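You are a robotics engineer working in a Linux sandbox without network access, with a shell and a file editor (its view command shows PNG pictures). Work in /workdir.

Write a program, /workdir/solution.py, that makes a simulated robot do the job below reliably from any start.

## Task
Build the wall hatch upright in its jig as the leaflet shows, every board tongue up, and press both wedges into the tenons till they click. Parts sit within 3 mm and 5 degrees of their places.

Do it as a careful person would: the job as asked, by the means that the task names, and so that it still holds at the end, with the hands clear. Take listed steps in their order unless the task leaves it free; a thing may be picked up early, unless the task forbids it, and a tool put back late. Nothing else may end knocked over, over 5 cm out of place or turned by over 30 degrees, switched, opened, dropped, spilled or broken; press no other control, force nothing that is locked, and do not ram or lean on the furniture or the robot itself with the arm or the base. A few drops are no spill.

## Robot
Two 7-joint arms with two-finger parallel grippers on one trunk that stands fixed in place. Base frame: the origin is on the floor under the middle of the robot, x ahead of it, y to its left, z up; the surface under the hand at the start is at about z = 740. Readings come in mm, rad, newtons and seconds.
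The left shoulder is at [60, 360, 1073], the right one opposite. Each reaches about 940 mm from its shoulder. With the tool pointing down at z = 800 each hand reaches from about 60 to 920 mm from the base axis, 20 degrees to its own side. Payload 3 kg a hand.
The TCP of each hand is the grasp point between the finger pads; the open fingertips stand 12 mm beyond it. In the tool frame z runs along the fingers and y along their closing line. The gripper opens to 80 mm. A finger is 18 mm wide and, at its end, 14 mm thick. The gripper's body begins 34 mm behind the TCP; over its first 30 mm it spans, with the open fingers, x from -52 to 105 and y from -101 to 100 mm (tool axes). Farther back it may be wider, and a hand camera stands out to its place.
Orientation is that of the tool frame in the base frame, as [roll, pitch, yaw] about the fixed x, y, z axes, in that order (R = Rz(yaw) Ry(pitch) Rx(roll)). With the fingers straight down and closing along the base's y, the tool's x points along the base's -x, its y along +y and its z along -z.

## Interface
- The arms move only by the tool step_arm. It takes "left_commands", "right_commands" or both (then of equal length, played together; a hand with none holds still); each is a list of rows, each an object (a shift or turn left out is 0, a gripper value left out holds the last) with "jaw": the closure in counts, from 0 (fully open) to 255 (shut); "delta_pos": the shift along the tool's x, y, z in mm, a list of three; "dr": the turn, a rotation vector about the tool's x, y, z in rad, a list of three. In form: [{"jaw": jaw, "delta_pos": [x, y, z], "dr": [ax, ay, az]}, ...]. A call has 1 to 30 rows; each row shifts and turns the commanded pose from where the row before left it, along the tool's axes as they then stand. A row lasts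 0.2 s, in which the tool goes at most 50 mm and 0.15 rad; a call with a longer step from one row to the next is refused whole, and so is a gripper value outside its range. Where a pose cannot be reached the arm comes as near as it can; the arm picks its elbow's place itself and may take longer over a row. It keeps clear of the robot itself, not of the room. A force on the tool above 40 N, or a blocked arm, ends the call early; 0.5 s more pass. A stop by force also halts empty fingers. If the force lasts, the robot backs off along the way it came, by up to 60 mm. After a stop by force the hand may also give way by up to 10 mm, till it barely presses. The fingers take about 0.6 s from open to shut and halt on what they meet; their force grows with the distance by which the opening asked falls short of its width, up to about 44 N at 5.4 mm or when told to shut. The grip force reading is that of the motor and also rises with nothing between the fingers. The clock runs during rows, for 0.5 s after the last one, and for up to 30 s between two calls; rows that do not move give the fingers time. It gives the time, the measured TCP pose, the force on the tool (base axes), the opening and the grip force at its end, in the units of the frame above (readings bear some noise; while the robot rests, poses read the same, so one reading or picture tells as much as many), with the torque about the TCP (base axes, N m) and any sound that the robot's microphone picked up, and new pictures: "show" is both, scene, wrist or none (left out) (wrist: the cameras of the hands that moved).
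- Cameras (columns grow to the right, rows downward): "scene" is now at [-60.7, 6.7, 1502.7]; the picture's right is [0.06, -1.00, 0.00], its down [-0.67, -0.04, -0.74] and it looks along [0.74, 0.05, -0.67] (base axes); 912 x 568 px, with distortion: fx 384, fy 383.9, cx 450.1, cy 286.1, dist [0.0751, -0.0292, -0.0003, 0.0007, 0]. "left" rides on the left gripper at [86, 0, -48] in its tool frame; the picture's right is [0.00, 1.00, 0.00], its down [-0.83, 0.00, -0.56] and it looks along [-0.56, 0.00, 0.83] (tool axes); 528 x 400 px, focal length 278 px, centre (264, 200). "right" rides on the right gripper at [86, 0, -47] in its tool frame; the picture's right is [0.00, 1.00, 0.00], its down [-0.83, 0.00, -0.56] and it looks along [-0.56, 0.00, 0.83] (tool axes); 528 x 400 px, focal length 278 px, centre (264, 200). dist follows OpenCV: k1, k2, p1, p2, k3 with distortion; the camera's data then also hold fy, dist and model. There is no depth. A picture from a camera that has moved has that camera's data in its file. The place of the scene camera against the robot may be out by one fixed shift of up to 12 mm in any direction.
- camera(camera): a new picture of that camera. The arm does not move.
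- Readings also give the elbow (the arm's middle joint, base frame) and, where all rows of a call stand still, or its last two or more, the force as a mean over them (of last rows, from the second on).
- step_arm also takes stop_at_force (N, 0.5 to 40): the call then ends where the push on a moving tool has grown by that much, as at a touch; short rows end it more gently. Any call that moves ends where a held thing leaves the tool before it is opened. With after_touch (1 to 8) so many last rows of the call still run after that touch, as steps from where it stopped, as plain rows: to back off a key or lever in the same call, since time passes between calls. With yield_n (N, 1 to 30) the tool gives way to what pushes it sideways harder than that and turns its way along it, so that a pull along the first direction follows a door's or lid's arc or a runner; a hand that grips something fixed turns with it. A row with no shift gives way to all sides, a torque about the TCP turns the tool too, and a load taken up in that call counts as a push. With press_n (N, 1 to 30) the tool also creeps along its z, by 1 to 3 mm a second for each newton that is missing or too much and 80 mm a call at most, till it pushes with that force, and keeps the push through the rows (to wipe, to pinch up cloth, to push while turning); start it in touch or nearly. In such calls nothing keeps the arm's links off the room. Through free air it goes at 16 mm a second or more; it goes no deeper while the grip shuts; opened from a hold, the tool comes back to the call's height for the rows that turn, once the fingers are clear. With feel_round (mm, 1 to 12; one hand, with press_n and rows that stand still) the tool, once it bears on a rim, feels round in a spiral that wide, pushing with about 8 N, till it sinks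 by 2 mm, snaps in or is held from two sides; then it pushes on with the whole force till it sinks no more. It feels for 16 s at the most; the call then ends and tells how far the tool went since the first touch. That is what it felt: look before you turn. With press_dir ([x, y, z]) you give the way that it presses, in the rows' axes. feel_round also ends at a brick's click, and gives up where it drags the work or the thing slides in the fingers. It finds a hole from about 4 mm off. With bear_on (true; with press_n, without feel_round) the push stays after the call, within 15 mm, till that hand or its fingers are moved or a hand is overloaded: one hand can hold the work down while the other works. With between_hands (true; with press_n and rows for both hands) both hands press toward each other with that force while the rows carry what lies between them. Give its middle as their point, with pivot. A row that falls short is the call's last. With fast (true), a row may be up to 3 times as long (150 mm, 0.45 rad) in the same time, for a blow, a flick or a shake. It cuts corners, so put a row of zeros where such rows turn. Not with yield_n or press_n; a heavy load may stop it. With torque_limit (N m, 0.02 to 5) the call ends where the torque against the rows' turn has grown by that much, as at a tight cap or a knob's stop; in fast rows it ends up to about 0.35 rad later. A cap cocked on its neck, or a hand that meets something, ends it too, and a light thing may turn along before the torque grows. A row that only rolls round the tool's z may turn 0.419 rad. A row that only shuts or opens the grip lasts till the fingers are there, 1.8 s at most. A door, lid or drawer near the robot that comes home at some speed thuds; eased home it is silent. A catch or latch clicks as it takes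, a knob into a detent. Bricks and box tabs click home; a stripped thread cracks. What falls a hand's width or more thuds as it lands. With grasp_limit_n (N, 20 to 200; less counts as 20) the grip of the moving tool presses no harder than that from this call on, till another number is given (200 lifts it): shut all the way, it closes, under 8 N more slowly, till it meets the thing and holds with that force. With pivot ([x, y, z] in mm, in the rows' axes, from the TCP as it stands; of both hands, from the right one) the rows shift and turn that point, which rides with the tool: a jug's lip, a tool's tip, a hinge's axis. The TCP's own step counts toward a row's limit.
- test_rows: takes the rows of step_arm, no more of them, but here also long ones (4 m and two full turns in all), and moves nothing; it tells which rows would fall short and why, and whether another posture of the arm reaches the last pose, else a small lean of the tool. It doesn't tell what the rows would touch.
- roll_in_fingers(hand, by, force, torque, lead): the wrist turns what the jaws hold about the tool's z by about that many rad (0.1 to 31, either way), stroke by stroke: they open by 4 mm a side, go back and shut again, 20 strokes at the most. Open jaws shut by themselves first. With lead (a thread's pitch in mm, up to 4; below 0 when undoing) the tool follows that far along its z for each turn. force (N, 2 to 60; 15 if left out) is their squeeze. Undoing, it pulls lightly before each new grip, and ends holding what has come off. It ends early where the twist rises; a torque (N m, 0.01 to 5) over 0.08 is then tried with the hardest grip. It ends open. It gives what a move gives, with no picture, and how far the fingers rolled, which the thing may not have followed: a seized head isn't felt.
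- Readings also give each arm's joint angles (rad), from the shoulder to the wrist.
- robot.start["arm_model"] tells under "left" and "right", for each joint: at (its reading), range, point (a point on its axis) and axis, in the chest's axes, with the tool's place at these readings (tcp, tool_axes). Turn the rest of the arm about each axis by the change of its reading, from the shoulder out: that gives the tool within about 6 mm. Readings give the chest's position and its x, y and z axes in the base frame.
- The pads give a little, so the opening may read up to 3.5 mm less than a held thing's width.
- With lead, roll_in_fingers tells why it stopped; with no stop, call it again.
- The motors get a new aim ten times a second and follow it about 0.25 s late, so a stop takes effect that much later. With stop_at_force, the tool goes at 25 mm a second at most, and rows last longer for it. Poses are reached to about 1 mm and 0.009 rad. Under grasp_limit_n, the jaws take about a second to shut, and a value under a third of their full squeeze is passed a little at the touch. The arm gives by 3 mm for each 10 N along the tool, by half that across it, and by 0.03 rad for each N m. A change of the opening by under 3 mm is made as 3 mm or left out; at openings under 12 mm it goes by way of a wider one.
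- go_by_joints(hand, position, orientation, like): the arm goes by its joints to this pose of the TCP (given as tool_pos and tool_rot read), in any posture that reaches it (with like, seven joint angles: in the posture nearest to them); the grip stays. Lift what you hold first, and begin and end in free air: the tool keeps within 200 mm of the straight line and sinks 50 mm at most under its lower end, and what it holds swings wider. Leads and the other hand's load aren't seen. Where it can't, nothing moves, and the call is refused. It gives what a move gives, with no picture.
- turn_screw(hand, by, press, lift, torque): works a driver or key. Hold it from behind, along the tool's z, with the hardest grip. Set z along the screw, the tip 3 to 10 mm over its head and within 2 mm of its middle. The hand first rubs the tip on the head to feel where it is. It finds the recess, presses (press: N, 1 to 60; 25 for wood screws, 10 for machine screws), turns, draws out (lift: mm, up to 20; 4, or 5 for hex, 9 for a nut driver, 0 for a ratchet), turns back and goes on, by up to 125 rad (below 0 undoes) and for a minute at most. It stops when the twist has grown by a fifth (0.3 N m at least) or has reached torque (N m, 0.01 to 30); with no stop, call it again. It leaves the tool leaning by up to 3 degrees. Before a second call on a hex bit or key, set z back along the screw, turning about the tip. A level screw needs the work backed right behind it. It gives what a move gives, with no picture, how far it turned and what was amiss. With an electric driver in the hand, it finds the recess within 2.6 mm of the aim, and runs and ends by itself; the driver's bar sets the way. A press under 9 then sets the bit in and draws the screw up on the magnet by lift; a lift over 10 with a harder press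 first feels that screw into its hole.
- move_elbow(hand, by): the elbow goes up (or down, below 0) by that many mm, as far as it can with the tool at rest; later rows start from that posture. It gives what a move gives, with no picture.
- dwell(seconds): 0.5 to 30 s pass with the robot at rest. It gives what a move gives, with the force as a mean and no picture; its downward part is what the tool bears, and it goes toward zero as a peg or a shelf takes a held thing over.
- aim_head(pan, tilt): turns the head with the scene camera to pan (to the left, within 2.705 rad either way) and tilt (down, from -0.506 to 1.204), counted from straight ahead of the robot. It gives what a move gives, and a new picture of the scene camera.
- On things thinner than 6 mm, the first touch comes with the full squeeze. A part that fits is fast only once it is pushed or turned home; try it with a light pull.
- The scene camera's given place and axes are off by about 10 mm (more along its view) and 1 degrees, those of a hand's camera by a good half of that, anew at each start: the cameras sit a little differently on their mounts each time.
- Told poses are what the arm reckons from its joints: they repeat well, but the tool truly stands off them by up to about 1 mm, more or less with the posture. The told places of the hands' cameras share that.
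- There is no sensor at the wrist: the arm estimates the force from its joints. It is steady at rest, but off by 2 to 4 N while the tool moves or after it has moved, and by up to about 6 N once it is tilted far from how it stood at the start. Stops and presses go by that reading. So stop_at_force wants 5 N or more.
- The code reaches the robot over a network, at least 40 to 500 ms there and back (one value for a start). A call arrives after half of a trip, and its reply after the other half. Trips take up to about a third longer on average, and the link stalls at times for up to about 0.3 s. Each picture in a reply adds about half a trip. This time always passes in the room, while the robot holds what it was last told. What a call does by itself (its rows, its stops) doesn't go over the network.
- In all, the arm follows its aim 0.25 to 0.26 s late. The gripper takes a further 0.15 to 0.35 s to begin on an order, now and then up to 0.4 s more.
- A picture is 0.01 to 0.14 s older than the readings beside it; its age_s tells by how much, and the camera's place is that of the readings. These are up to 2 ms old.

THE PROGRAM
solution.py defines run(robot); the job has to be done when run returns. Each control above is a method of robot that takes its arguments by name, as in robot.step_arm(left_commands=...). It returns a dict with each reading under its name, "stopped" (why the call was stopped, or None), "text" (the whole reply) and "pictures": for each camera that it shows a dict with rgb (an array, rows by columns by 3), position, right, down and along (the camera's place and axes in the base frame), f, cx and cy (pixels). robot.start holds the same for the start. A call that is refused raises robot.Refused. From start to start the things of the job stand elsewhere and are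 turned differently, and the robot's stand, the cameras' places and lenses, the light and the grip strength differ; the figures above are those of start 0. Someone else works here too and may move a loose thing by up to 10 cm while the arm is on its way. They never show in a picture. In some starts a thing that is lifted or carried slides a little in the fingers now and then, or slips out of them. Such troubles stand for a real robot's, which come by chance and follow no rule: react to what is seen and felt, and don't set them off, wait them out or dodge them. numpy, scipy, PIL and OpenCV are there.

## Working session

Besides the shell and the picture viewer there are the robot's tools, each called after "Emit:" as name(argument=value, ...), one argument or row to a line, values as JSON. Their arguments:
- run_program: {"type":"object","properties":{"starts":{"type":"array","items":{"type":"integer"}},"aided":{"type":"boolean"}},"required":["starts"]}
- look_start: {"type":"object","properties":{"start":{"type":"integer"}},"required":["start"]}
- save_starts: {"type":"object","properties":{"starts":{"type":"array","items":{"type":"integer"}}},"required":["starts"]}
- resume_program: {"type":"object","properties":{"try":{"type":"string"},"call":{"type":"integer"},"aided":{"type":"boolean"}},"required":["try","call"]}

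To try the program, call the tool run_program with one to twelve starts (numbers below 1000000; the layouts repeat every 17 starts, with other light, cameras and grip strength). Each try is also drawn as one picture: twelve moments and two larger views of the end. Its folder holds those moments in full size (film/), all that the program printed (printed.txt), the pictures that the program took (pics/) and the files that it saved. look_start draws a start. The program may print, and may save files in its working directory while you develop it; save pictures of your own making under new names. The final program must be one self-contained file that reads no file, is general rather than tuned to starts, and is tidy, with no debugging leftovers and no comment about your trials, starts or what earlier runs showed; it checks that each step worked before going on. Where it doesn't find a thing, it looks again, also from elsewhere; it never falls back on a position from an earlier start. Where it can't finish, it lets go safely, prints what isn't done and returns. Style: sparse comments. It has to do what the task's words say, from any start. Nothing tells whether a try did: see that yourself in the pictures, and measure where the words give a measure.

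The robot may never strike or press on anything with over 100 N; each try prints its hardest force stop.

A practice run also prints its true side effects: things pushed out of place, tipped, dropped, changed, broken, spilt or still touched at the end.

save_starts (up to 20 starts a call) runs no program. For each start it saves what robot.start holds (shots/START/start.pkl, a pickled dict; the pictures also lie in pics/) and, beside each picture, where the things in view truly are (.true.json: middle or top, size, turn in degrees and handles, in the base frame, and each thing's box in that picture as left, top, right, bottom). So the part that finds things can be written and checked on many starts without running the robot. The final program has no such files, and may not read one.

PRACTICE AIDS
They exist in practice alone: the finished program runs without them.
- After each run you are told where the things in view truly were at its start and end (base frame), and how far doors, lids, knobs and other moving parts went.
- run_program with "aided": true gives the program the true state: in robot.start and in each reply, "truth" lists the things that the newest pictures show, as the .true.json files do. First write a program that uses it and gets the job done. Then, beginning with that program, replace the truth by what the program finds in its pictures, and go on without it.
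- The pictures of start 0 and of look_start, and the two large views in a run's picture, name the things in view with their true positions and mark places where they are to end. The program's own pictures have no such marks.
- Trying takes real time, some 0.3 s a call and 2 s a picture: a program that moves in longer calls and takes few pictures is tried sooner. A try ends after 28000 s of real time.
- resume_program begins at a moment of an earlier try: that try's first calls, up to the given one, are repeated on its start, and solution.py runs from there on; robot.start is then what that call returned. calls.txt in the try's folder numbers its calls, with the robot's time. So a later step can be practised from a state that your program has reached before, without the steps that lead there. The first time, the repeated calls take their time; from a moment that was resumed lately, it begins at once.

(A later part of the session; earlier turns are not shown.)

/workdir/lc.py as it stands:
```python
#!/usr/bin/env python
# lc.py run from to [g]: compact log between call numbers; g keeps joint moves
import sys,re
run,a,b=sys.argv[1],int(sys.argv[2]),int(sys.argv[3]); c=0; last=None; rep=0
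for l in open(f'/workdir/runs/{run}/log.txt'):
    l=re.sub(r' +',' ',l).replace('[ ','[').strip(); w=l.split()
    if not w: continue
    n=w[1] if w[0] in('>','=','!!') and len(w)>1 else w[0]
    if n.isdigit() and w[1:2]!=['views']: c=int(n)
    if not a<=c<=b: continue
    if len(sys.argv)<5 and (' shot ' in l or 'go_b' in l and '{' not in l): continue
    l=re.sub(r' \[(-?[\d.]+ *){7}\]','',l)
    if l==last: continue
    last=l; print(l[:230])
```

```bash
cd /workdir && ./lc.py 023_start3 135 185 g | cut -c1-200; echo; ./lc.py 023_start3 400 440 | cut -c1-200
```

```text
135 263.0 r go_b [693.4, -87.1, 938.0] w 79.9 [-1.1, 0.6, 0.5]
136 shot right
1 views stile[785.8 112.5 894.8] E(294 0.69 0.68 1.00)
PLACED left stile cpu 94
= 136 plan_pick [stile[767.8 276.4 752.9]] [right stile] 1.0 -> [stile[767.8 276.4 752.9] left 51 0 ..5]
> 136 grasp stile[767.8 276.4 752.9] left 51 0 . 9
137 265.9 l go_b [720.7, 214.3, 870.4] w 45.7 [0.1, -0.4, -2.8]
138 268.2 l go_b [699.1, 258.0, 850.0] w 45.7 [0.6, -1.8, -3.5]
139 270.5 l go_b [710.8, 258.0, 865.8] w 45.7 [0.8, 0.7, -3.3]
140 272.6 l go_b [743.2, 276.5, 817.3] w 45.7 [-0.6, 0.6, 0.0]
141 274.0 l step [743.1, 276.6, 817.2] w 42.5 [-1.1, 1.4, 0.9]
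> 141 check_pick left stile[767.8 276.4 752.9]
142 shot left
1 views stile[767.7 276.5 753.5] E(158 0.59 0.40 1.00)
143 275.4 l step [742.9, 276.5, 818.2] w 42.5 [-0.1, 0.5, -1.1]
144 278.5 l step [742.5, 276.2, 763.0] w 42.5 [0.2, 0.8, 0.0]
145 280.1 l step [742.5, 276.1, 763.1] w 33.5 [0.0, 1.1, 0.5]
146 282.0 l step [742.7, 276.5, 817.8] w 33.5 [0.2, 0.6, -1.4]
> 146 measure left [] {}
147 shot left
1 views stile[767.6 276.6 808.3] E(115 0.74 0.07 1.00)
1 views stile[887. 275.9 883.7] E(1 nan 0.25 nan)
1 views stile[830.6 277.4 946.1] E(0 nan nan nan)
1 views stile[891.3 278.8 899.9] E(0 nan nan nan)
148 284.8 r go_b [732.6, 10.7, 945.4] w 79.9 [-2.0, -1.6, -1.6]
149 shot right
150 288.7 r go_b [627.6, 13.5, 984.3] w 79.9 [-0.2, -1.6, -1.0]
151 shot right
3 views stile[768. 276.6 807.4] E(311 0.68 0.30 1.00)
3 views stile[575.2 269. 1011.2] E(0 nan nan nan)
3 views stile[590.8 273.7 1001.6] E(6 0.23 nan nan)
3 views stile[768. 276.7 807.4] E(306 0.68 0.32 1.00)
in hand change stile[768. 276.6 807.4] 2.0s
truth grooved stile [771.0, 276.0, 808.0] -90.0 90
> 151 hand_over left [right stile]
152 293.5 r go_b [501.7, -430.6, 1069.8] w 79.9 [-1.6, -1.4, -1.1]
153 296.8 l go_b [681.1, 384.7, 892.9] w 33.5 [0.8, 0.1, -1.1]
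154 299.7 l go_b [862.0, 62.0, 1200.7] w 33.5 [-0.2, 2.0, -2.8]
155 301.7 l go_b [714.5, -54.8, 931.2] w 33.5 [0.2, 1.6, 0.5]
156 304.1 r go_b [503.9, -252.6, 968.5] w 79.9 [0.5, 0.9, 0.0]
157 306.5 r go_b [592.1, -218.8, 915.1] w 79.9 [-2.6, -0.1, -1.5]
158 308.0 r step [592.1, -218.9, 915.0] w 29.5 [-2.0, -0.2, -1.2]
> 158 measure left [] {'stay': True}
159 shot left
160 shot right
2 views stile[700.6 -76.1 923.2] E(-120 0.19 0.15 0.83)
2 views stile[613.3 -98.4 1059.9] E(-78 0.05 0.36 0.00)
2 views stile[642.2 -49.2 1080.9] E(-53 0.10 nan 0.00)
2 views stile[617.7 -91.8 1064.2] E(-99 0.04 0.37 0.00)
!! can not make out the stile in the left hand
> 160 measure left [] {}
161 shot left
1 views stile[702.6 -76.4 920.6] E(-11 0.46 0.04 0.83)
1 views stile[602.2 -135.4 1016.5] E(-5 nan 0.16 nan)
1 views stile[615.6 -110.9 1034.8] E(-5 nan 0.19 nan)
1 views stile[621.1 -95.3 1051.3] E(0 nan nan nan)
162 312.2 r go_b [624.0, -187.2, 915.7] w 29.5 [-1.8, -1.6, -0.3] {'stops so far': '1, the hardest at 40 N', 'stopped (right hand)': 'the force on the tool passed its limit at 40 N (the readings are f
163 313.7 r go_b [620.9, -234.1, 890.5] w 29.5 [-2.7, -0.2, -0.3] {'stops so far': '1, the hardest at 40 N'}
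164 315.2 r go_b [663.9, -164.1, 893.7] w 29.5 [-2.3, 1.5, 0.1] {'stops so far': '2, the hardest at 40 N', 'stopped (right hand)': 'the force on the tool passed its limit at 40 N (the readings are fro
165 316.5 r go_b [679.6, -122.6, 917.8] w 29.2 [-8.9, -14.8, -1.0] {'stops so far': '2, the hardest at 40 N'}
166 318.3 r step [680.4, -114.1, 919.5] w 79.9 [-0.9, -1.8, -0.5] {'stops so far': '2, the hardest at 40 N'}
167 shot right
168 321.0 r go_b [657.6, -125.1, 999.7] w 79.9 [-3.3, 0.8, -0.1] {'stops so far': '2, the hardest at 40 N'}
169 323.1 r go_b [672.4, -215.8, 1098.2] w 79.9 [-0.9, 0.4, -1.3] {'stops so far': '2, the hardest at 40 N'}
170 shot right
3 views stile[721.9 -48.9 927.5] E(-83 0.21 0.19 0.89)
3 views stile[652.3 -25.3 1092.1] E(-44 0.08 0.23 0.02)
3 views stile[655.1 -24.7 1096. ] E(-19 0.15 nan 0.00)
3 views stile[652.5 -24.6 1097. ] E(-61 0.14 0.20 0.00)
171 shot right
172 328.2 r go_b [665.2, -162.3, 1043.0] w 79.9 [-2.8, 0.5, 0.3] {'stops so far': '2, the hardest at 40 N'}
173 shot right
5 views stile[723.2 -47. 927.3] E(-196 0.21 0.07 0.90)
5 views stile[757.5 -6.1 923. ] E(334 0.42 0.45 0.94)
in hand change stile[757.5 -6.1 923. ] 5.6s
truth grooved stile [757.0, -8.0, 924.0] 142.0 86
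> 173 hand_over left [right stile]
174 333.1 l go_b [688.8, -55.7, 924.0] w 33.5 [1.0, 2.7, 0.1] {'stops so far': '2, the hardest at 40 N'}
175 335.3 l go_b [664.3, -57.4, 916.7] w 33.5 [1.3, 2.3, -0.8] {'stops so far': '2, the hardest at 40 N'}
176 336.6 l go_b [679.3, 2.2, 909.1] w 33.5 [0.6, 0.7, 0.5] {'stops so far': '2, the hardest at 40 N'}
177 338.9 r go_b [672.6, -152.6, 987.4] w 79.9 [-1.1, -1.5, -1.3] {'stops so far': '2, the hardest at 40 N'}
178 341.2 r go_b [676.7, -146.4, 933.4] w 79.9 [-1.6, -0.4, -0.1] {'stops so far': '2, the hardest at 40 N'}
179 342.8 r step [676.8, -146.4, 933.4] w 29.2 [-1.1, -1.0, 0.1] {'stops so far': '2, the hardest at 40 N'}
> 179 measure left [] {'stay': True}
180 shot left
181 shot right
2 views stile[687.5 28.4 886.6] E(304 0.73 0.60 0.99)
in hand change stile[687.5 28.4 886.6] 0.1s
truth grooved stile [688.0, 25.0, 888.0] -179.0 73
182 344.6 r step [672.0, -142.3, 939.0] w 29.2 [-1.5, -0.6, -1.7] {'stops so far': '2, the hardest at 40 N'}
183 347.7 r step [678.2, -89.8, 923.4] w 29.2 [-1.7, -1.5, -1.0] {'stops so far': '2, the hardest at 40 N'}
184 348.9 r step [678.1, -89.7, 923.4] w 14.0 [-1.7, -1.7, -0.8] {'stops so far': '2, the hardest at 40 N'}
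185 350.2 l step [679.2, 2.5, 908.9] w 48.6 [0.2, -0.1, 0.1] {'stops so far': '2, the hardest at 40 N'}

400 773.9 r step [734.5, -342.5, 826.4] w 51.1 [-2.8, -1.0, -0.2] {'stops so far': '2, the hardest at 40 N'}
401 777.0 r step [734.4, -343.0, 771.0] w 51.1 [-0.8, 0.6, -2.4] {'stops so far': '2, the hardest at 40 N'}
402 778.9 r step [734.3, -342.9, 771.0] w 41.0 [-0.7, 0.8, -2.3] {'stops so far': '2, the hardest at 40 N'}
403 780.8 r step [734.8, -342.6, 825.8] w 41.0 [-2.9, 0.0, -1.7] {'stops so far': '2, the hardest at 40 N'}
> 403 measure right [] {}
1 views slotted board[741.9 -302.2 820.4] E(132 0.60 0.52 1.00)
in hand change slotted board[741.9 -302.2 820.4] 0.1s
truth slotted hatch board [739.0, -302.0, 821.0] -96.0 90
> 404 hand_over right [board 5]
405 783.5 r go_b [682.0, -247.1, 852.1] w 41.0 [-1.8, 0.5, 0.1] {'stops so far': '2, the hardest at 40 N'}
406 785.4 r go_b [637.5, -49.1, 952.0] w 41.0 [-1.3, -0.3, -1.4] {'stops so far': '2, the hardest at 40 N'}
407 786.4 r go_b [662.8, -53.8, 972.6] w 41.0 [-1.5, -1.1, -2.4] {'stops so far': '2, the hardest at 40 N'}
408 789.0 l go_b [691.1, 26.1, 1011.3] w 79.6 [0.5, 3.0, -0.3] {'stops so far': '2, the hardest at 40 N'}
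409 790.9 l step [691.0, 26.2, 1011.3] w 26.6 [0.3, 2.9, 0.2] {'stops so far': '2, the hardest at 40 N'}
> 409 measure right [] {'stay': True}
2 views slotted board[696.3 -28.1 969.5] E(811 0.78 0.69 0.65)
2 views slotted board[696.4 -28.2 969.4] E(822 0.79 0.69 0.65)
2 views slotted board[699.7 -28.4 967.1] E(598 0.62 0.33 0.67)
2 views slotted board[696.3 -26.9 967.1] E(183 0.33 0.30 0.73)
!! can not make out the slotted board in the right hand
> 411 measure right [] {}
1 views slotted board[696.7 -28.3 969.5] E(139 0.67 0.67 0.40)
1 views slotted board[703.4 -78.8 1026.1] E(-81 0.03 0.80 0.05)
1 views slotted board[700.8 -80.4 1027.6] E(-115 0.03 0.81 0.05)
1 views slotted board[706.4 -73.7 1025.8] E(-57 0.06 0.77 0.13)
414 797.8 l go_b [656.9, 224.0, 1154.2] w 26.6 [0.5, 3.1, 2.1] {'stops so far': '2, the hardest at 40 N'}
415 799.5 l step [657.0, 223.6, 1154.0] w 79.6 [0.5, 3.1, 2.0] {'stops so far': '2, the hardest at 40 N'}
3 views slotted board[696. -28.3 969.6] E(1038 0.74 0.69 0.75)
in hand change slotted board[696. -28.3 969.6] 1.7s
truth slotted hatch board [695.0, -27.0, 972.0] -144.0 54
> 416 hand_over right [board 5]
417 802.8 r go_b [684.7, -42.1, 982.0] w 41.0 [-3.2, -0.1, -2.0] {'stops so far': '2, the hardest at 40 N'}
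418 804.1 r go_b [686.5, -8.2, 1017.5] w 41.0 [-1.0, -2.0, -2.2] {'stops so far': '2, the hardest at 40 N'}
419 806.8 l go_b [706.2, 116.6, 1134.6] w 79.6 [0.9, 1.6, 2.0] {'stops so far': '2, the hardest at 40 N'}
420 809.4 l go_b [727.1, 24.0, 1095.4] w 79.6 [1.2, -0.3, -0.8] {'stops so far': '2, the hardest at 40 N'}
421 810.9 l step [727.1, 24.0, 1095.6] w 26.6 [1.3, 0.1, -0.5] {'stops so far': '2, the hardest at 40 N'}
> 421 measure right [] {'stay': True}
2 views slotted board[718.8 17.7 1027.7] E(806 0.72 0.71 0.64)
2 views slotted board[720.7 19.1 1026.4] E(714 0.70 0.53 0.65)
2 views slotted board[780.3 54.5 1050.1] E(480 0.70 0.19 0.51)
!! can not make out the slotted board in the right hand
> 423 measure right [] {}
1 views slotted board[719.2 17.7 1027.8] E(146 0.59 0.70 0.36)
1 views slotted board[739.8 -55.5 1026.8] E(-110 0.06 0.86 0.00)
1 views slotted board[742.9 -52.3 1024.4] E(-63 0.01 0.85 0.13)
1 views slotted board[745.7 -48.7 1026.1] E(-67 0.06 0.87 0.09)
426 817.1 l go_b [693.2, 56.3, 1146.2] w 26.6 [1.3, 0.9, 1.6] {'stops so far': '2, the hardest at 40 N'}
427 819.2 l go_b [628.2, 116.8, 1165.0] w 26.6 [1.9, -0.3, 0.6] {'stops so far': '2, the hardest at 40 N'}
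428 820.7 l step [628.3, 116.6, 1165.0] w 79.9 [1.6, -0.2, 0.7] {'stops so far': '2, the hardest at 40 N'}
3 views slotted board[718.7 17.8 1027.8] E(1165 0.72 0.71 0.75)
in hand change slotted board[718.7 17.8 1027.8] 2.0s
truth slotted hatch board [718.0, 17.0, 1030.0] -149.0 17
> 429 hand_over right [board 5]
430 823.3 r go_b [671.9, -86.6, 953.2] w 41.0 [-1.3, -0.6, -2.0] {'stops so far': '2, the hardest at 40 N'}
431 826.3 l go_b [703.1, -47.8, 1027.3] w 79.9 [-1.2, 2.3, 1.1] {'stops so far': '2, the hardest at 40 N'}
432 827.8 l step [703.2, -47.7, 1027.5] w 27.0 [-0.8, 2.2, 1.2] {'stops so far': '2, the hardest at 40 N'}
> 432 measure right [] {'stay': True}
2 views slotted board[706.6 -62.8 963.1] E(790 0.72 0.71 0.75)
in hand change slotted board[706.6 -62.8 963.1] 0.2s
truth slotted hatch board [705.0, -63.0, 965.0] -154.0 23
435 829.6 l step [704.2, -46.7, 1027.5] w 27.0 [0.0, 1.4, 0.0] {'stops so far': '2, the hardest at 40 N'}
436 832.7 l step [707.9, -59.4, 974.9] w 27.0 [0.8, 1.0, 0.0] {'stops so far': '2, the hardest at 40 N'}
437 833.9 l step [708.0, -59.3, 974.9] w 11.5 [0.6, 1.3, 0.2] {'stops so far': '2, the hardest at 40 N'}
438 835.3 r step [672.3, -85.7, 953.2] w 56.2 [-3.5, -0.5, 0.2] {'stops so far': '2, the hardest at 40 N'}
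439 836.7 r step [667.7, -140.6, 956.9] w 56.2 [-2.4, 0.8, -1.6] {'stops so far': '2, the hardest at 40 N'}
> 439 measure left [] {}
```

```bash
cd /workdir && ./lc.py 023_start11 545 580 | cut -c1-220; echo; ./lc.py 023_start6 1170 1305 | cut -c1-200
```

```text
545 948.6 r step [710.1, -12.6, 816.0] w 17.1 [0.2, 0.3, 0.9]
> 545 check_pick right wedge[724.9 -14.5 754.1]
1 views wedge[725.1 -14.1 754.2] E(52 0.67 0.73 1.00)
547 949.7 r step [710.1, -12.6, 816.0] w 17.1 [0.0, 0.5, 0.9]
548 952.6 r step [710.3, -12.3, 760.7] w 17.1 [-1.2, 0.2, 0.6]
549 953.8 r step [710.3, -12.2, 760.7] w 6.9 [-1.1, 0.1, 0.5]
550 955.7 r step [710.4, -12.7, 816.2] w 6.9 [-0.7, 0.1, 0.3]
> 550 measure right [] {}
2 views wedge[725. -14.7 809.9] E(33 0.81 0.61 0.78)
in hand change wedge[725. -14.7 809.9] 0.3s
truth tenon wedge [725.0, -15.0, 810.0] -98.0 117
> 554 insert right left wedge . [0. 0. 0.] 6
> 557 measure right [[stile[785.3 111.6 895. ] grooved rail[785.3 -0.4 1020.5]] 0.8] {}
3 views wedge[783.2 116.4 1072.3] E(14 0.55 0.15 0.82)
3 views wedge[784.8 115.4 1080.8] E(69 0.53 0.60 0.96)
in hand change wedge[784.8 115.4 1080.8] 3.5s
truth tenon wedge [784.0, 117.0, 1086.0] 90.0 9
565 980.1 r step [773.0, 116.7, 1078.6] w 5.4 [-1.5, 1.8, 0.0]
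566 981.4 r step [773.1, 116.3, 1064.6] w 5.4 [-1.6, 1.1, 0.3]
567 982.8 r step [774.0, 116.9, 1054.1] w 5.4 [-2.0, 0.8, 8.0]
= 567 lower right 1048.5 9 -> 5.6
568 999.6 r step [775.6, 116.3, 1050.1] w 5.2 [-1.1, 1.2, 9.2] {'the right tool went since the first touch': [1.5, -0.6, -4.2]}
569 1000.6 r step [775.6, 116.4, 1050.1] w 5.2 [-1.1, 1.4, 9.9]
= 569 lower right 1048.5 9 -> 1.6
570 1001.5 r step [775.5, 116.3, 1050.1] w 5.2 [-1.1, 1.5, 12.3]
= 570 lower right 1046.5 16 -> 3.6
= 570 enter right left wedge 1040.5 6 -> True
571 1003.1 r step [775.4, 116.2, 1049.6] w 17.2 [-1.4, 1.0, 0.1] {'heard': 'thud'}
572 1004.3 r step [731.1, 115.2, 1029.1] w 17.2 [-0.5, 0.9, 1.0]
> 572 confirm left wedge wedge[785.2 115.8 1036.4] left
> 572 locate_seated wedge[785.2 115.8 1036.4] [stile[785.2 111.8 894.9] grooved rail[785.3 -0.1 1020.4]] left 1
1 views wedge[784.8 115.6 1033.5] E(-5 0.13 nan 0.53)
3 views wedge[784.7 115.7 1033.1] E(-4 0.15 0.26 0.69)
!! 577 locate_seated Lost lost track of a wedge
> 577 search [left wedge right wedge]
> 577 look_round 330

1170 2725.3 l go_b [771.5, 116.0, 1085.4] w 6.6 [0.0, 1.0, 0.2] {'stops so far': '8, the hardest at 40 N'}
> 1170 measure left [[stile[785.4 111.7 894.5] grooved rail[785.2 0.4 1019. ]] 0.8] {}
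1172 2729.3 r go_b [752.1, -99.1, 1153.5] w 79.6 [0.2, 0.4, -0.4] {'stops so far': '8, the hardest at 40 N'}
1174 2732.7 r go_b [700.4, -41.6, 1105.9] w 79.6 [-1.7, 2.0, 0.5] {'stops so far': '8, the hardest at 40 N'}
3 views wedge[786.8 116.1 1074.9] E(85 0.80 0.73 0.56)
3 views wedge[786.8 115.9 1075. ] E(81 0.76 0.72 0.59)
3 views wedge[784.7 116. 1074.3] E(32 0.50 0.47 0.57)
3 views wedge[781.6 116.3 1074.4] E(37 0.63 0.46 0.49)
1177 2740.3 r go_b [730.6, -84.6, 1167.5] w 79.6 [-1.6, 1.1, -1.4] {'stops so far': '8, the hardest at 40 N'}
1178 2743.3 r go_b [731.2, -81.0, 1178.9] w 79.6 [-2.6, 1.1, -0.3] {'stops so far': '8, the hardest at 40 N'}
1179 2746.2 r go_b [729.6, -74.6, 1189.7] w 79.6 [-0.4, 2.2, -0.5] {'stops so far': '8, the hardest at 40 N'}
1180 2749.1 r go_b [726.7, -68.1, 1199.9] w 79.6 [0.3, 3.0, -0.5] {'stops so far': '8, the hardest at 40 N'}
5 views wedge[786.7 116.2 1074.9] E(140 0.81 0.73 0.64)
5 views wedge[786.6 115.9 1075. ] E(128 0.78 0.73 0.65)
5 views wedge[782.6 116.2 1074.5] E(69 0.59 0.52 0.61)
5 views wedge[773.3 111.4 1086.9] E(23 0.37 0.39 0.61)
1183 2757.5 r go_b [731.6, -53.3, 1181.2] w 79.6 [0.0, -0.1, 1.2] {'stops so far': '8, the hardest at 40 N'}
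1184 2760.6 r go_b [733.4, -39.3, 1176.0] w 79.6 [0.8, 1.5, 0.3] {'stops so far': '8, the hardest at 40 N'}
1185 2763.6 r go_b [731.7, -32.5, 1185.4] w 79.6 [-0.6, 1.3, -0.2] {'stops so far': '8, the hardest at 40 N'}
7 views wedge[786.7 116.1 1075. ] E(182 0.80 0.74 0.70)
7 views wedge[786.7 116.3 1074.9] E(199 0.79 0.75 0.70)
7 views wedge[781.9 116. 1075.6] E(58 0.50 0.46 0.53)
7 views wedge[784.6 116.2 1074.5] E(106 0.56 0.54 0.67)
!! can not make out the wedge in the left hand
> 1186 measure left [] {}
1 views wedge[786.2 115.8 1074.6] E(42 0.81 nan 0.45)
1 views wedge[786.4 115.9 1074.3] E(57 0.83 nan 0.43)
1 views wedge[798.3 114.9 1076.6] E(37 0.79 nan 0.43)
1 views wedge[787.5 115.7 1072.1] E(36 0.73 nan 0.52)
1189 2771.7 r go_b [770.3, -174.1, 1220.6] w 79.6 [-1.3, 2.3, 0.4] {'stops so far': '8, the hardest at 40 N'}
3 views wedge[786.6 115.7 1075.1] E(71 0.80 0.76 0.63)
3 views wedge[786.9 115.8 1075.3] E(78 0.77 0.80 0.63)
3 views wedge[783.1 116.2 1074.9] E(58 0.67 0.63 0.55)
3 views wedge[778.6 116.6 1075.7] E(55 0.68 0.53 0.57)
1192 2777.6 r go_b [719.9, -56.5, 1234.1] w 79.6 [-0.6, 2.5, 0.1] {'stops so far': '8, the hardest at 40 N'}
1193 2780.9 r go_b [691.6, 13.7, 1396.9] w 79.6 [1.2, -1.7, -0.6] {'stops so far': '8, the hardest at 40 N'}
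5 views wedge[786.6 115.9 1075. ] E(100 0.79 0.76 0.75)
5 views wedge[786.9 115.9 1075.1] E(99 0.76 0.77 0.74)
5 views wedge[781.5 116.2 1075.2] E(65 0.58 0.74 0.59)
5 views wedge[778.7 115.8 1073.5] E(82 0.74 0.54 0.33)
!! can not make out the wedge in the left hand
> 1194 measure left [] {}
1 views wedge[786.1 115.8 1074.7] E(43 0.81 nan 0.42)
1 views wedge[791.5 115.5 1071.9] E(26 0.64 nan 0.55)
1 views wedge[785.9 115.9 1074.2] E(56 0.86 nan 0.43)
1 views wedge[790.3 115.7 1075.5] E(31 0.80 nan 0.42)
1197 2788.7 r go_b [733.0, 6.2, 1265.1] w 79.6 [-0.9, 1.9, 2.3] {'stops so far': '8, the hardest at 40 N'}
1198 2792.2 r go_b [787.8, -37.7, 1212.4] w 79.6 [-1.4, 2.5, 2.9] {'stops so far': '8, the hardest at 40 N'}
3 views wedge[786.6 115.9 1074.9] E(72 0.79 0.70 0.73)
3 views wedge[786.8 115.9 1074.6] E(77 0.73 0.61 0.74)
3 views wedge[784.1 116. 1074.7] E(57 0.70 0.65 0.67)
3 views wedge[788.5 115.9 1074.9] E(69 0.72 0.65 0.74)
1201 2798.2 r go_b [761.0, -11.2, 1234.6] w 79.6 [0.5, 0.2, 1.8] {'stops so far': '8, the hardest at 40 N'}
1202 2801.4 r go_b [726.8, 10.8, 1290.8] w 79.6 [1.1, 0.6, -0.7] {'stops so far': '8, the hardest at 40 N'}
1203 2804.6 r go_b [672.9, 41.1, 1369.3] w 79.6 [0.7, 1.9, 0.6] {'stops so far': '8, the hardest at 40 N'}
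5 views wedge[786.7 115.9 1074.9] E(106 0.80 0.69 0.81)
in hand change wedge[786.7 115.9 1074.9] 2.7s
truth tenon wedge [787.0, 117.0, 1075.0] -89.0 1
> 1204 insert left right wedge . [0. 0. 0.] 6
1205 2808.3 r go_b [663.2, -225.3, 1211.4] w 79.6 [0.2, 0.4, 1.1] {'stops so far': '8, the hardest at 40 N'}
1206 2811.4 r go_b [501.4, -429.8, 1069.6] w 79.6 [0.6, -0.7, 0.6] {'stops so far': '8, the hardest at 40 N'}
1207 2814.0 l go_b [789.5, 34.0, 1096.4] w 6.6 [-1.1, 1.4, -0.7] {'stops so far': '8, the hardest at 40 N'}
1208 2815.8 l go_b [791.2, -8.1, 1134.1] w 6.6 [0.4, 1.6, -1.5] {'stops so far': '8, the hardest at 40 N'}
1209 2817.9 l go_b [769.9, -114.7, 1084.4] w 6.6 [0.5, 1.2, -0.2] {'stops so far': '8, the hardest at 40 N'}
> 1209 measure left [[stile[785. -111.9 894.1] grooved rail[785.2 0.4 1019. ]] 0.8] {}
1211 2821.2 r go_b [648.8, -345.7, 1066.8] w 79.6 [-1.1, -0.6, 0.6] {'stops so far': '8, the hardest at 40 N'}
1212 2823.6 r go_b [760.0, -292.4, 1086.6] w 79.6 [-2.0, 1.8, 2.8] {'stops so far': '8, the hardest at 40 N'}
1214 2827.4 r go_b [749.7, -302.4, 1151.3] w 79.6 [-0.2, 1.2, 0.6] {'stops so far': '8, the hardest at 40 N'}
3 views wedge[784.8 -114.8 1073.8] E(84 0.84 0.73 0.54)
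3 views wedge[784.8 -114.8 1073.8] E(90 0.78 0.70 0.52)
3 views wedge[783.2 -114.6 1073.3] E(75 0.68 0.61 0.55)
3 views wedge[779.2 -114.6 1073.4] E(35 0.56 0.50 0.50)
1217 2834.1 r go_b [733.0, -313.5, 1086.1] w 79.6 [-0.5, 0.5, 3.1] {'stops so far': '8, the hardest at 40 N'}
1218 2837.1 r go_b [735.8, -377.1, 1082.2] w 79.6 [-1.0, 1.0, -0.3] {'stops so far': '8, the hardest at 40 N'}
5 views wedge[784.9 -114.8 1073.8] E(127 0.82 0.72 0.57)
5 views wedge[785. -114.9 1073.8] E(135 0.78 0.71 0.53)
5 views wedge[779.9 -114.6 1074. ] E(50 0.51 0.50 0.56)
5 views wedge[771.9 -116.9 1087.7] E(27 0.34 0.45 0.21)
1221 2842.9 r go_b [769.3, -279.6, 1075.3] w 79.6 [-1.7, -0.3, 0.5] {'stops so far': '8, the hardest at 40 N'}
7 views wedge[785. -114.9 1073.8] E(180 0.81 0.71 0.60)
7 views wedge[785. -115. 1073.9] E(191 0.76 0.72 0.61)
7 views wedge[771.7 -120.3 1089.7] E(17 0.38 0.47 0.37)
7 views wedge[773.2 -112.6 1083.9] E(37 0.31 0.47 0.57)
!! can not make out the wedge in the left hand
> 1222 measure left [] {}
2 views wedge[785.7 -115.3 1073.9] E(72 0.81 0.74 0.62)
2 views wedge[785.8 -115.3 1073.9] E(73 0.81 0.73 0.62)
2 views wedge[779. -115. 1073.6] E(46 0.64 0.41 0.60)
2 views wedge[781.1 -115. 1074.1] E(45 0.65 0.64 0.54)
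1226 2851.8 r go_b [743.8, -322.1, 1274.2] w 79.6 [0.7, 0.7, 0.7] {'stops so far': '8, the hardest at 40 N'}
4 views wedge[785.6 -115.2 1073.9] E(120 0.80 0.71 0.70)
4 views wedge[785.6 -115.3 1073.9] E(124 0.75 0.71 0.73)
4 views wedge[781. -114.7 1074.7] E(63 0.54 0.51 0.69)
4 views wedge[781.7 -115.3 1072.3] E(76 0.58 0.53 0.55)
1229 2856.5 r go_b [697.8, -331.4, 1266.8] w 79.6 [-0.2, 2.2, -0.8] {'stops so far': '8, the hardest at 40 N'}
6 views wedge[785.4 -115.3 1073.9] E(148 0.80 0.70 0.74)
6 views wedge[785.5 -115. 1073.9] E(144 0.78 0.69 0.75)
6 views wedge[780.4 -114.5 1074.2] E(94 0.54 0.61 0.68)
6 views wedge[772.9 -116.5 1075.1] E(42 0.40 0.42 0.36)
!! can not make out the wedge in the left hand
> 1230 put_down left
1231 2862.9 l go_b [813.6, -9.2, 1101.0] w 6.6 [0.4, 0.4, -1.8] {'stops so far': '8, the hardest at 40 N'}
1232 2865.7 l go_b [868.5, 211.3, 1097.0] w 6.6 [0.8, 0.6, 0.3] {'stops so far': '8, the hardest at 40 N'}
1233 2868.1 l go_b [757.9, 324.6, 821.9] w 6.6 [0.6, 2.5, -0.3] {'stops so far': '8, the hardest at 40 N'}
1234 2875.7 l step [757.1, 325.7, 761.5] w 6.6 [1.7, 1.4, -0.1] {'stops so far': '8, the hardest at 40 N'}
= 1234 lower left 761.8 8 2 -> -0.3
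1235 2877.1 l step [757.1, 325.8, 761.2] w 15.6 [1.3, 1.1, -1.2] {'stops so far': '8, the hardest at 40 N'}
1236 2878.8 l step [756.9, 325.9, 819.8] w 15.6 [0.2, 2.1, -2.7] {'stops so far': '8, the hardest at 40 N'}
> 1236 search [left wedge right wedge]
> 1236 look_round 330
1237 2880.8 l go_b [714.1, 318.6, 983.6] w 15.6 [0.7, 1.3, -1.3] {'stops so far': '8, the hardest at 40 N'}
1238 2882.6 l step [714.3, 318.7, 983.6] w 80.0 [0.6, 1.0, -1.4] {'stops so far': '8, the hardest at 40 N'}
1240 2885.9 l go_b [719.1, 490.4, 913.7] w 80.0 [0.9, 0.3, -0.3] {'stops so far': '8, the hardest at 40 N'}
1242 2888.6 l go_b [694.2, 403.2, 924.1] w 80.0 [1.6, 2.7, 0.4] {'stops so far': '8, the hardest at 40 N'}
1243 2890.6 l go_b [579.3, 357.4, 898.3] w 80.0 [1.2, 2.1, -0.3] {'stops so far': '8, the hardest at 40 N'}
1245 2893.7 l go_b [686.0, 324.7, 930.3] w 80.0 [-1.2, 1.3, -0.8] {'stops so far': '8, the hardest at 40 N'}
1246 2896.2 l go_b [797.1, 367.3, 982.3] w 80.0 [-1.5, 1.1, -2.5] {'stops so far': '8, the hardest at 40 N'}
4 views wedge[682.3 -211.1 742.4] E(9 nan nan 1.00)
4 views wedge[659.4 24. 766.2] E(-5 0.21 nan 0.00)
4 views wedge[660.5 -25.9 765.5] E(-9 nan nan 0.00)
4 views wedge[785.4 115.7 1036. ] E(0 nan nan nan)
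4 views wedge[785.1 -115.6 1035.6] E(0 nan nan nan)
4 views wedge[765. 320.2 747.1] E(107 0.80 0.72 1.00)
4 views wedge[765.2 319.9 747. ] E(105 0.76 0.75 0.99)
4 views wedge[764.3 320.4 746.7] E(58 0.54 0.54 0.89)
4 views wedge[764.5 319.8 746.7] E(72 0.55 0.55 0.92)
4 views wedge[765. 320.2 746.9] E(105 0.79 0.71 0.99)
FOUND wedge[765. 320.2 746.9] span up ('tenon wedge', [765.0, 320.0, 747.0], 52.0, 90)
= 1247 plan_pick [wedge[681.7 -211.2 742.9] wedge[765. 320.2 746.9]] [left wedge right wedge] 1.0 -> [wedge[765. 320.2 746.9] left 59 0 ..5]
> 1247 grasp wedge[765. 320.2 746.9] left 59 0 . 9
1248 2903.2 l go_b [792.5, 311.7, 895.1] w 80.0 [0.8, 2.0, -2.5] {'stops so far': '8, the hardest at 40 N'}
1249 2906.8 l go_b [757.0, 326.0, 812.2] w 80.0 [1.3, 1.0, 0.6] {'stops so far': '8, the hardest at 40 N'}
1250 2908.4 l step [757.1, 326.0, 812.4] w 16.3 [1.4, 0.9, 0.6] {'stops so far': '8, the hardest at 40 N'}
> 1250 check_pick left wedge[765. 320.2 746.9]
1 views wedge[765.5 319. 746.9] E(56 0.70 nan 1.00)
1252 2910.2 l step [758.1, 324.9, 812.4] w 16.3 [-0.1, 2.0, -0.7] {'stops so far': '8, the hardest at 40 N'}
1253 2913.5 l step [757.8, 325.5, 757.4] w 16.3 [0.3, 1.4, -0.3] {'stops so far': '8, the hardest at 40 N'}
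1254 2915.2 l step [757.9, 325.4, 757.6] w 0.0 [0.4, 1.4, -0.4] {'stops so far': '8, the hardest at 40 N'}
1255 2916.8 l step [757.9, 325.4, 757.6] w 16.9 [0.4, 1.3, -0.4] {'stops so far': '8, the hardest at 40 N'}
1256 2918.4 l step [757.7, 325.2, 812.5] w 16.9 [0.3, 1.0, -1.8] {'stops so far': '8, the hardest at 40 N'}
!! 1256 grasp Lost lost track of a wedge
> 1256 search [left wedge right wedge]
> 1256 look_round 330
1257 2921.1 l go_b [762.3, 377.6, 981.7] w 16.9 [0.1, 1.2, -1.8] {'stops so far': '8, the hardest at 40 N'}
1258 2923.7 l step [761.4, 378.9, 981.7] w 80.0 [1.0, 0.8, -2.2] {'stops so far': '8, the hardest at 40 N'}
1260 2927.3 l go_b [657.4, 284.9, 961.5] w 80.0 [0.4, 1.6, -1.4] {'stops so far': '8, the hardest at 40 N'}
1262 2930.2 l go_b [635.6, 378.7, 883.2] w 80.0 [0.3, 0.3, -0.4] {'stops so far': '8, the hardest at 40 N'}
1263 2932.2 l go_b [678.5, 495.7, 888.6] w 80.0 [0.3, 0.4, -0.4] {'stops so far': '8, the hardest at 40 N'}
1265 2934.9 l go_b [646.5, 416.1, 934.6] w 80.0 [0.9, 3.1, -1.4] {'stops so far': '8, the hardest at 40 N'}
4 views wedge[681.4 -211.2 742.8] E(10 nan nan 0.97)
4 views wedge[660.2 23.5 766.1] E(-5 0.16 nan 0.00)
4 views wedge[659.7 -25.8 765.5] E(-8 0.14 nan 0.00)
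4 views wedge[785.4 115.7 1036. ] E(0 nan nan nan)
4 views wedge[785.1 -115.6 1035.6] E(0 nan nan nan)
4 views wedge[775.9 390. 746.7] E(120 0.74 0.68 0.96)
4 views wedge[775.9 389.9 747.2] E(117 0.72 0.71 0.98)
4 views wedge[776.1 390.5 746.6] E(46 0.50 0.47 0.84)
4 views wedge[775.2 389.3 748.7] E(93 0.57 0.63 0.95)
4 views wedge[775.8 390. 746.8] E(120 0.74 0.68 0.97)
FOUND wedge[775.8 390. 746.8] span up ('tenon wedge', [776.0, 390.0, 747.0], 47.0, 90)
= 1266 plan_pick [wedge[681.4 -211.2 742.8] wedge[775.8 390. 746.8]] [left wedge right wedge] 1.0 -> [wedge[775.8 390. 746.8] left 62 0 ..5]
> 1266 grasp wedge[775.8 390. 746.8] left 62 0 . 9
1267 2940.6 l go_b [769.0, 396.6, 813.8] w 80.0 [-0.2, 2.3, -1.1] {'stops so far': '8, the hardest at 40 N'}
1268 2942.3 l step [769.1, 396.1, 814.1] w 16.3 [-0.3, 3.0, -1.2] {'stops so far': '8, the hardest at 40 N'}
> 1268 check_pick left wedge[775.8 390. 746.8]
1 views wedge[775.7 390. 746.7] E(51 0.79 0.79 1.00)
1270 2944.0 l step [769.0, 396.2, 814.0] w 16.3 [0.4, 1.8, -0.2] {'stops so far': '8, the hardest at 40 N'}
1271 2947.3 l step [768.5, 397.2, 759.2] w 16.3 [-0.5, 1.0, 0.0] {'stops so far': '8, the hardest at 40 N'}
1272 2948.8 l step [768.4, 397.2, 759.3] w 7.0 [-0.5, 1.0, 0.0] {'stops so far': '8, the hardest at 40 N'}
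1273 2950.8 l step [767.9, 396.8, 814.5] w 7.0 [-0.5, 0.7, -1.5] {'stops so far': '8, the hardest at 40 N'}
> 1273 measure left [] {}
1 views wedge[774.7 390.4 802.2] E(44 0.68 0.74 0.97)
in hand change wedge[774.7 390.4 802.2] 0.0s
truth tenon wedge [776.0, 390.0, 802.0] 47.0 89
> 1274 insert left left wedge . [0. 0. 0.] 6
1275 2955.3 l go_b [800.8, 308.2, 949.2] w 7.0 [-1.6, 0.4, -1.6] {'stops so far': '8, the hardest at 40 N'}
1276 2958.0 l go_b [791.6, 179.3, 1092.7] w 7.0 [-0.2, 1.8, 0.5] {'stops so far': '8, the hardest at 40 N'}
1277 2959.3 l go_b [773.5, 115.2, 1082.9] w 7.0 [1.5, 2.5, 1.6] {'stops so far': '8, the hardest at 40 N'}
> 1277 measure left [[stile[785.4 111.7 894.5] grooved rail[785.2 0.4 1019. ]] 0.8] {}
1279 2962.8 r go_b [718.9, -48.3, 1088.7] w 79.6 [0.5, 2.2, -0.2] {'stops so far': '8, the hardest at 40 N'}
1281 2965.9 r go_b [720.8, -71.1, 1126.0] w 79.6 [-2.0, 1.9, -0.5] {'stops so far': '8, the hardest at 40 N'}
1282 2969.2 r go_b [742.3, -36.3, 1157.9] w 79.6 [-1.6, 0.9, 0.3] {'stops so far': '8, the hardest at 40 N'}
1283 2972.6 r go_b [760.1, -59.8, 1135.3] w 79.6 [-0.4, 1.1, 2.5] {'stops so far': '8, the hardest at 40 N'}
3 views wedge[785.9 115.3 1073.2] E(97 0.74 0.69 0.90)
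in hand change wedge[785.9 115.3 1073.2] 2.0s
truth tenon wedge [786.0, 116.0, 1073.0] -90.0 0
1285 2974.5 l step [773.1, 115.7, 1084.6] w 7.0 [-0.4, 1.1, 0.5] {'stops so far': '8, the hardest at 40 N'}
1286 2976.1 l step [773.4, 116.0, 1070.0] w 7.0 [-0.4, 0.8, 2.4] {'stops so far': '8, the hardest at 40 N'}
1287 2977.8 l step [772.3, 115.9, 1055.5] w 6.9 [-1.7, 2.2, 4.9] {'stops so far': '8, the hardest at 40 N'}
= 1287 lower left 1054.3 9 -> 1.2
1288 2979.1 l step [772.8, 115.9, 1054.0] w 6.9 [-1.1, 2.3, 4.7] {'stops so far': '8, the hardest at 40 N'}
= 1288 lower left 1052.3 16 -> 1.7
= 1288 enter left left wedge 1046.3 6 -> True
1289 2980.5 l step [773.1, 116.2, 1052.5] w 18.9 [0.2, 1.0, 0.5] {'heard': 'thud', 'stops so far': '8, the hardest at 40 N'}
1290 2982.0 l step [729.7, 116.0, 1064.4] w 18.9 [1.1, 0.4, 0.9] {'stops so far': '8, the hardest at 40 N'}
> 1290 confirm left wedge wedge[785.6 115.9 1036.1] right
> 1290 locate_seated wedge[785.6 115.9 1036.1] [stile[785.5 111.9 894.6] grooved rail[785.3 0.6 1018.9]] right 1
1291 2985.1 l go_b [666.5, 368.1, 1103.0] w 18.9 [-0.2, 0.0, -0.4] {'stops so far': '8, the hardest at 40 N'}
1292 2987.7 l go_b [501.5, 429.7, 1070.2] w 18.9 [0.8, 1.9, -1.9] {'stops so far': '8, the hardest at 40 N'}
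1293 2990.0 r go_b [704.0, -10.7, 1176.9] w 79.6 [1.0, 0.3, 3.0] {'stops so far': '8, the hardest at 40 N'}
1294 2992.1 r go_b [664.1, 29.6, 1092.7] w 79.6 [-0.3, 0.9, 0.7] {'stops so far': '8, the hardest at 40 N'}
1295 2994.3 r go_b [678.6, -21.7, 1003.6] w 79.6 [-1.0, 0.4, 1.5] {'stops so far': '8, the hardest at 40 N'}
1 views wedge[785.9 116.1 1036.1] E(-20 0.01 nan 0.06)
1298 2999.3 r go_b [521.0, 53.9, 914.9] w 79.6 [-1.0, -0.5, 0.9] {'stops so far': '8, the hardest at 40 N'}
1299 3001.9 r go_b [524.6, -30.3, 836.1] w 79.6 [-2.2, 0.6, 2.1] {'stops so far': '8, the hardest at 40 N'}
1300 3004.5 r go_b [660.6, -32.9, 893.9] w 79.6 [0.1, -1.1, -1.4] {'stops so far': '8, the hardest at 40 N'}
1301 3007.1 r go_b [709.0, 115.2, 1018.5] w 79.6 [-1.1, 0.2, -1.0] {'stops so far': '8, the hardest at 40 N'}
3 views wedge[786.1 115.9 1037.3] E(-49 0.16 0.07 0.10)
!! 1302 locate_seated Lost lost track of a wedge
> 1302 search [left wedge right wedge]
> 1302 look_round 330
1303 3014.1 r go_b [678.9, 8.6, 1026.0] w 79.6 [0.0, 0.2, 0.1] {'stops so far': '8, the hardest at 40 N'}
1304 3016.3 r go_b [639.8, -286.5, 1060.9] w 79.6 [1.7, -0.7, 1.5] {'stops so far': '8, the hardest at 40 N'}
1305 3018.4 r go_b [502.3, -430.4, 1070.5] w 79.6 [1.0, 0.0, 0.4] {'stops so far': '8, the hardest at 40 N'}
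```

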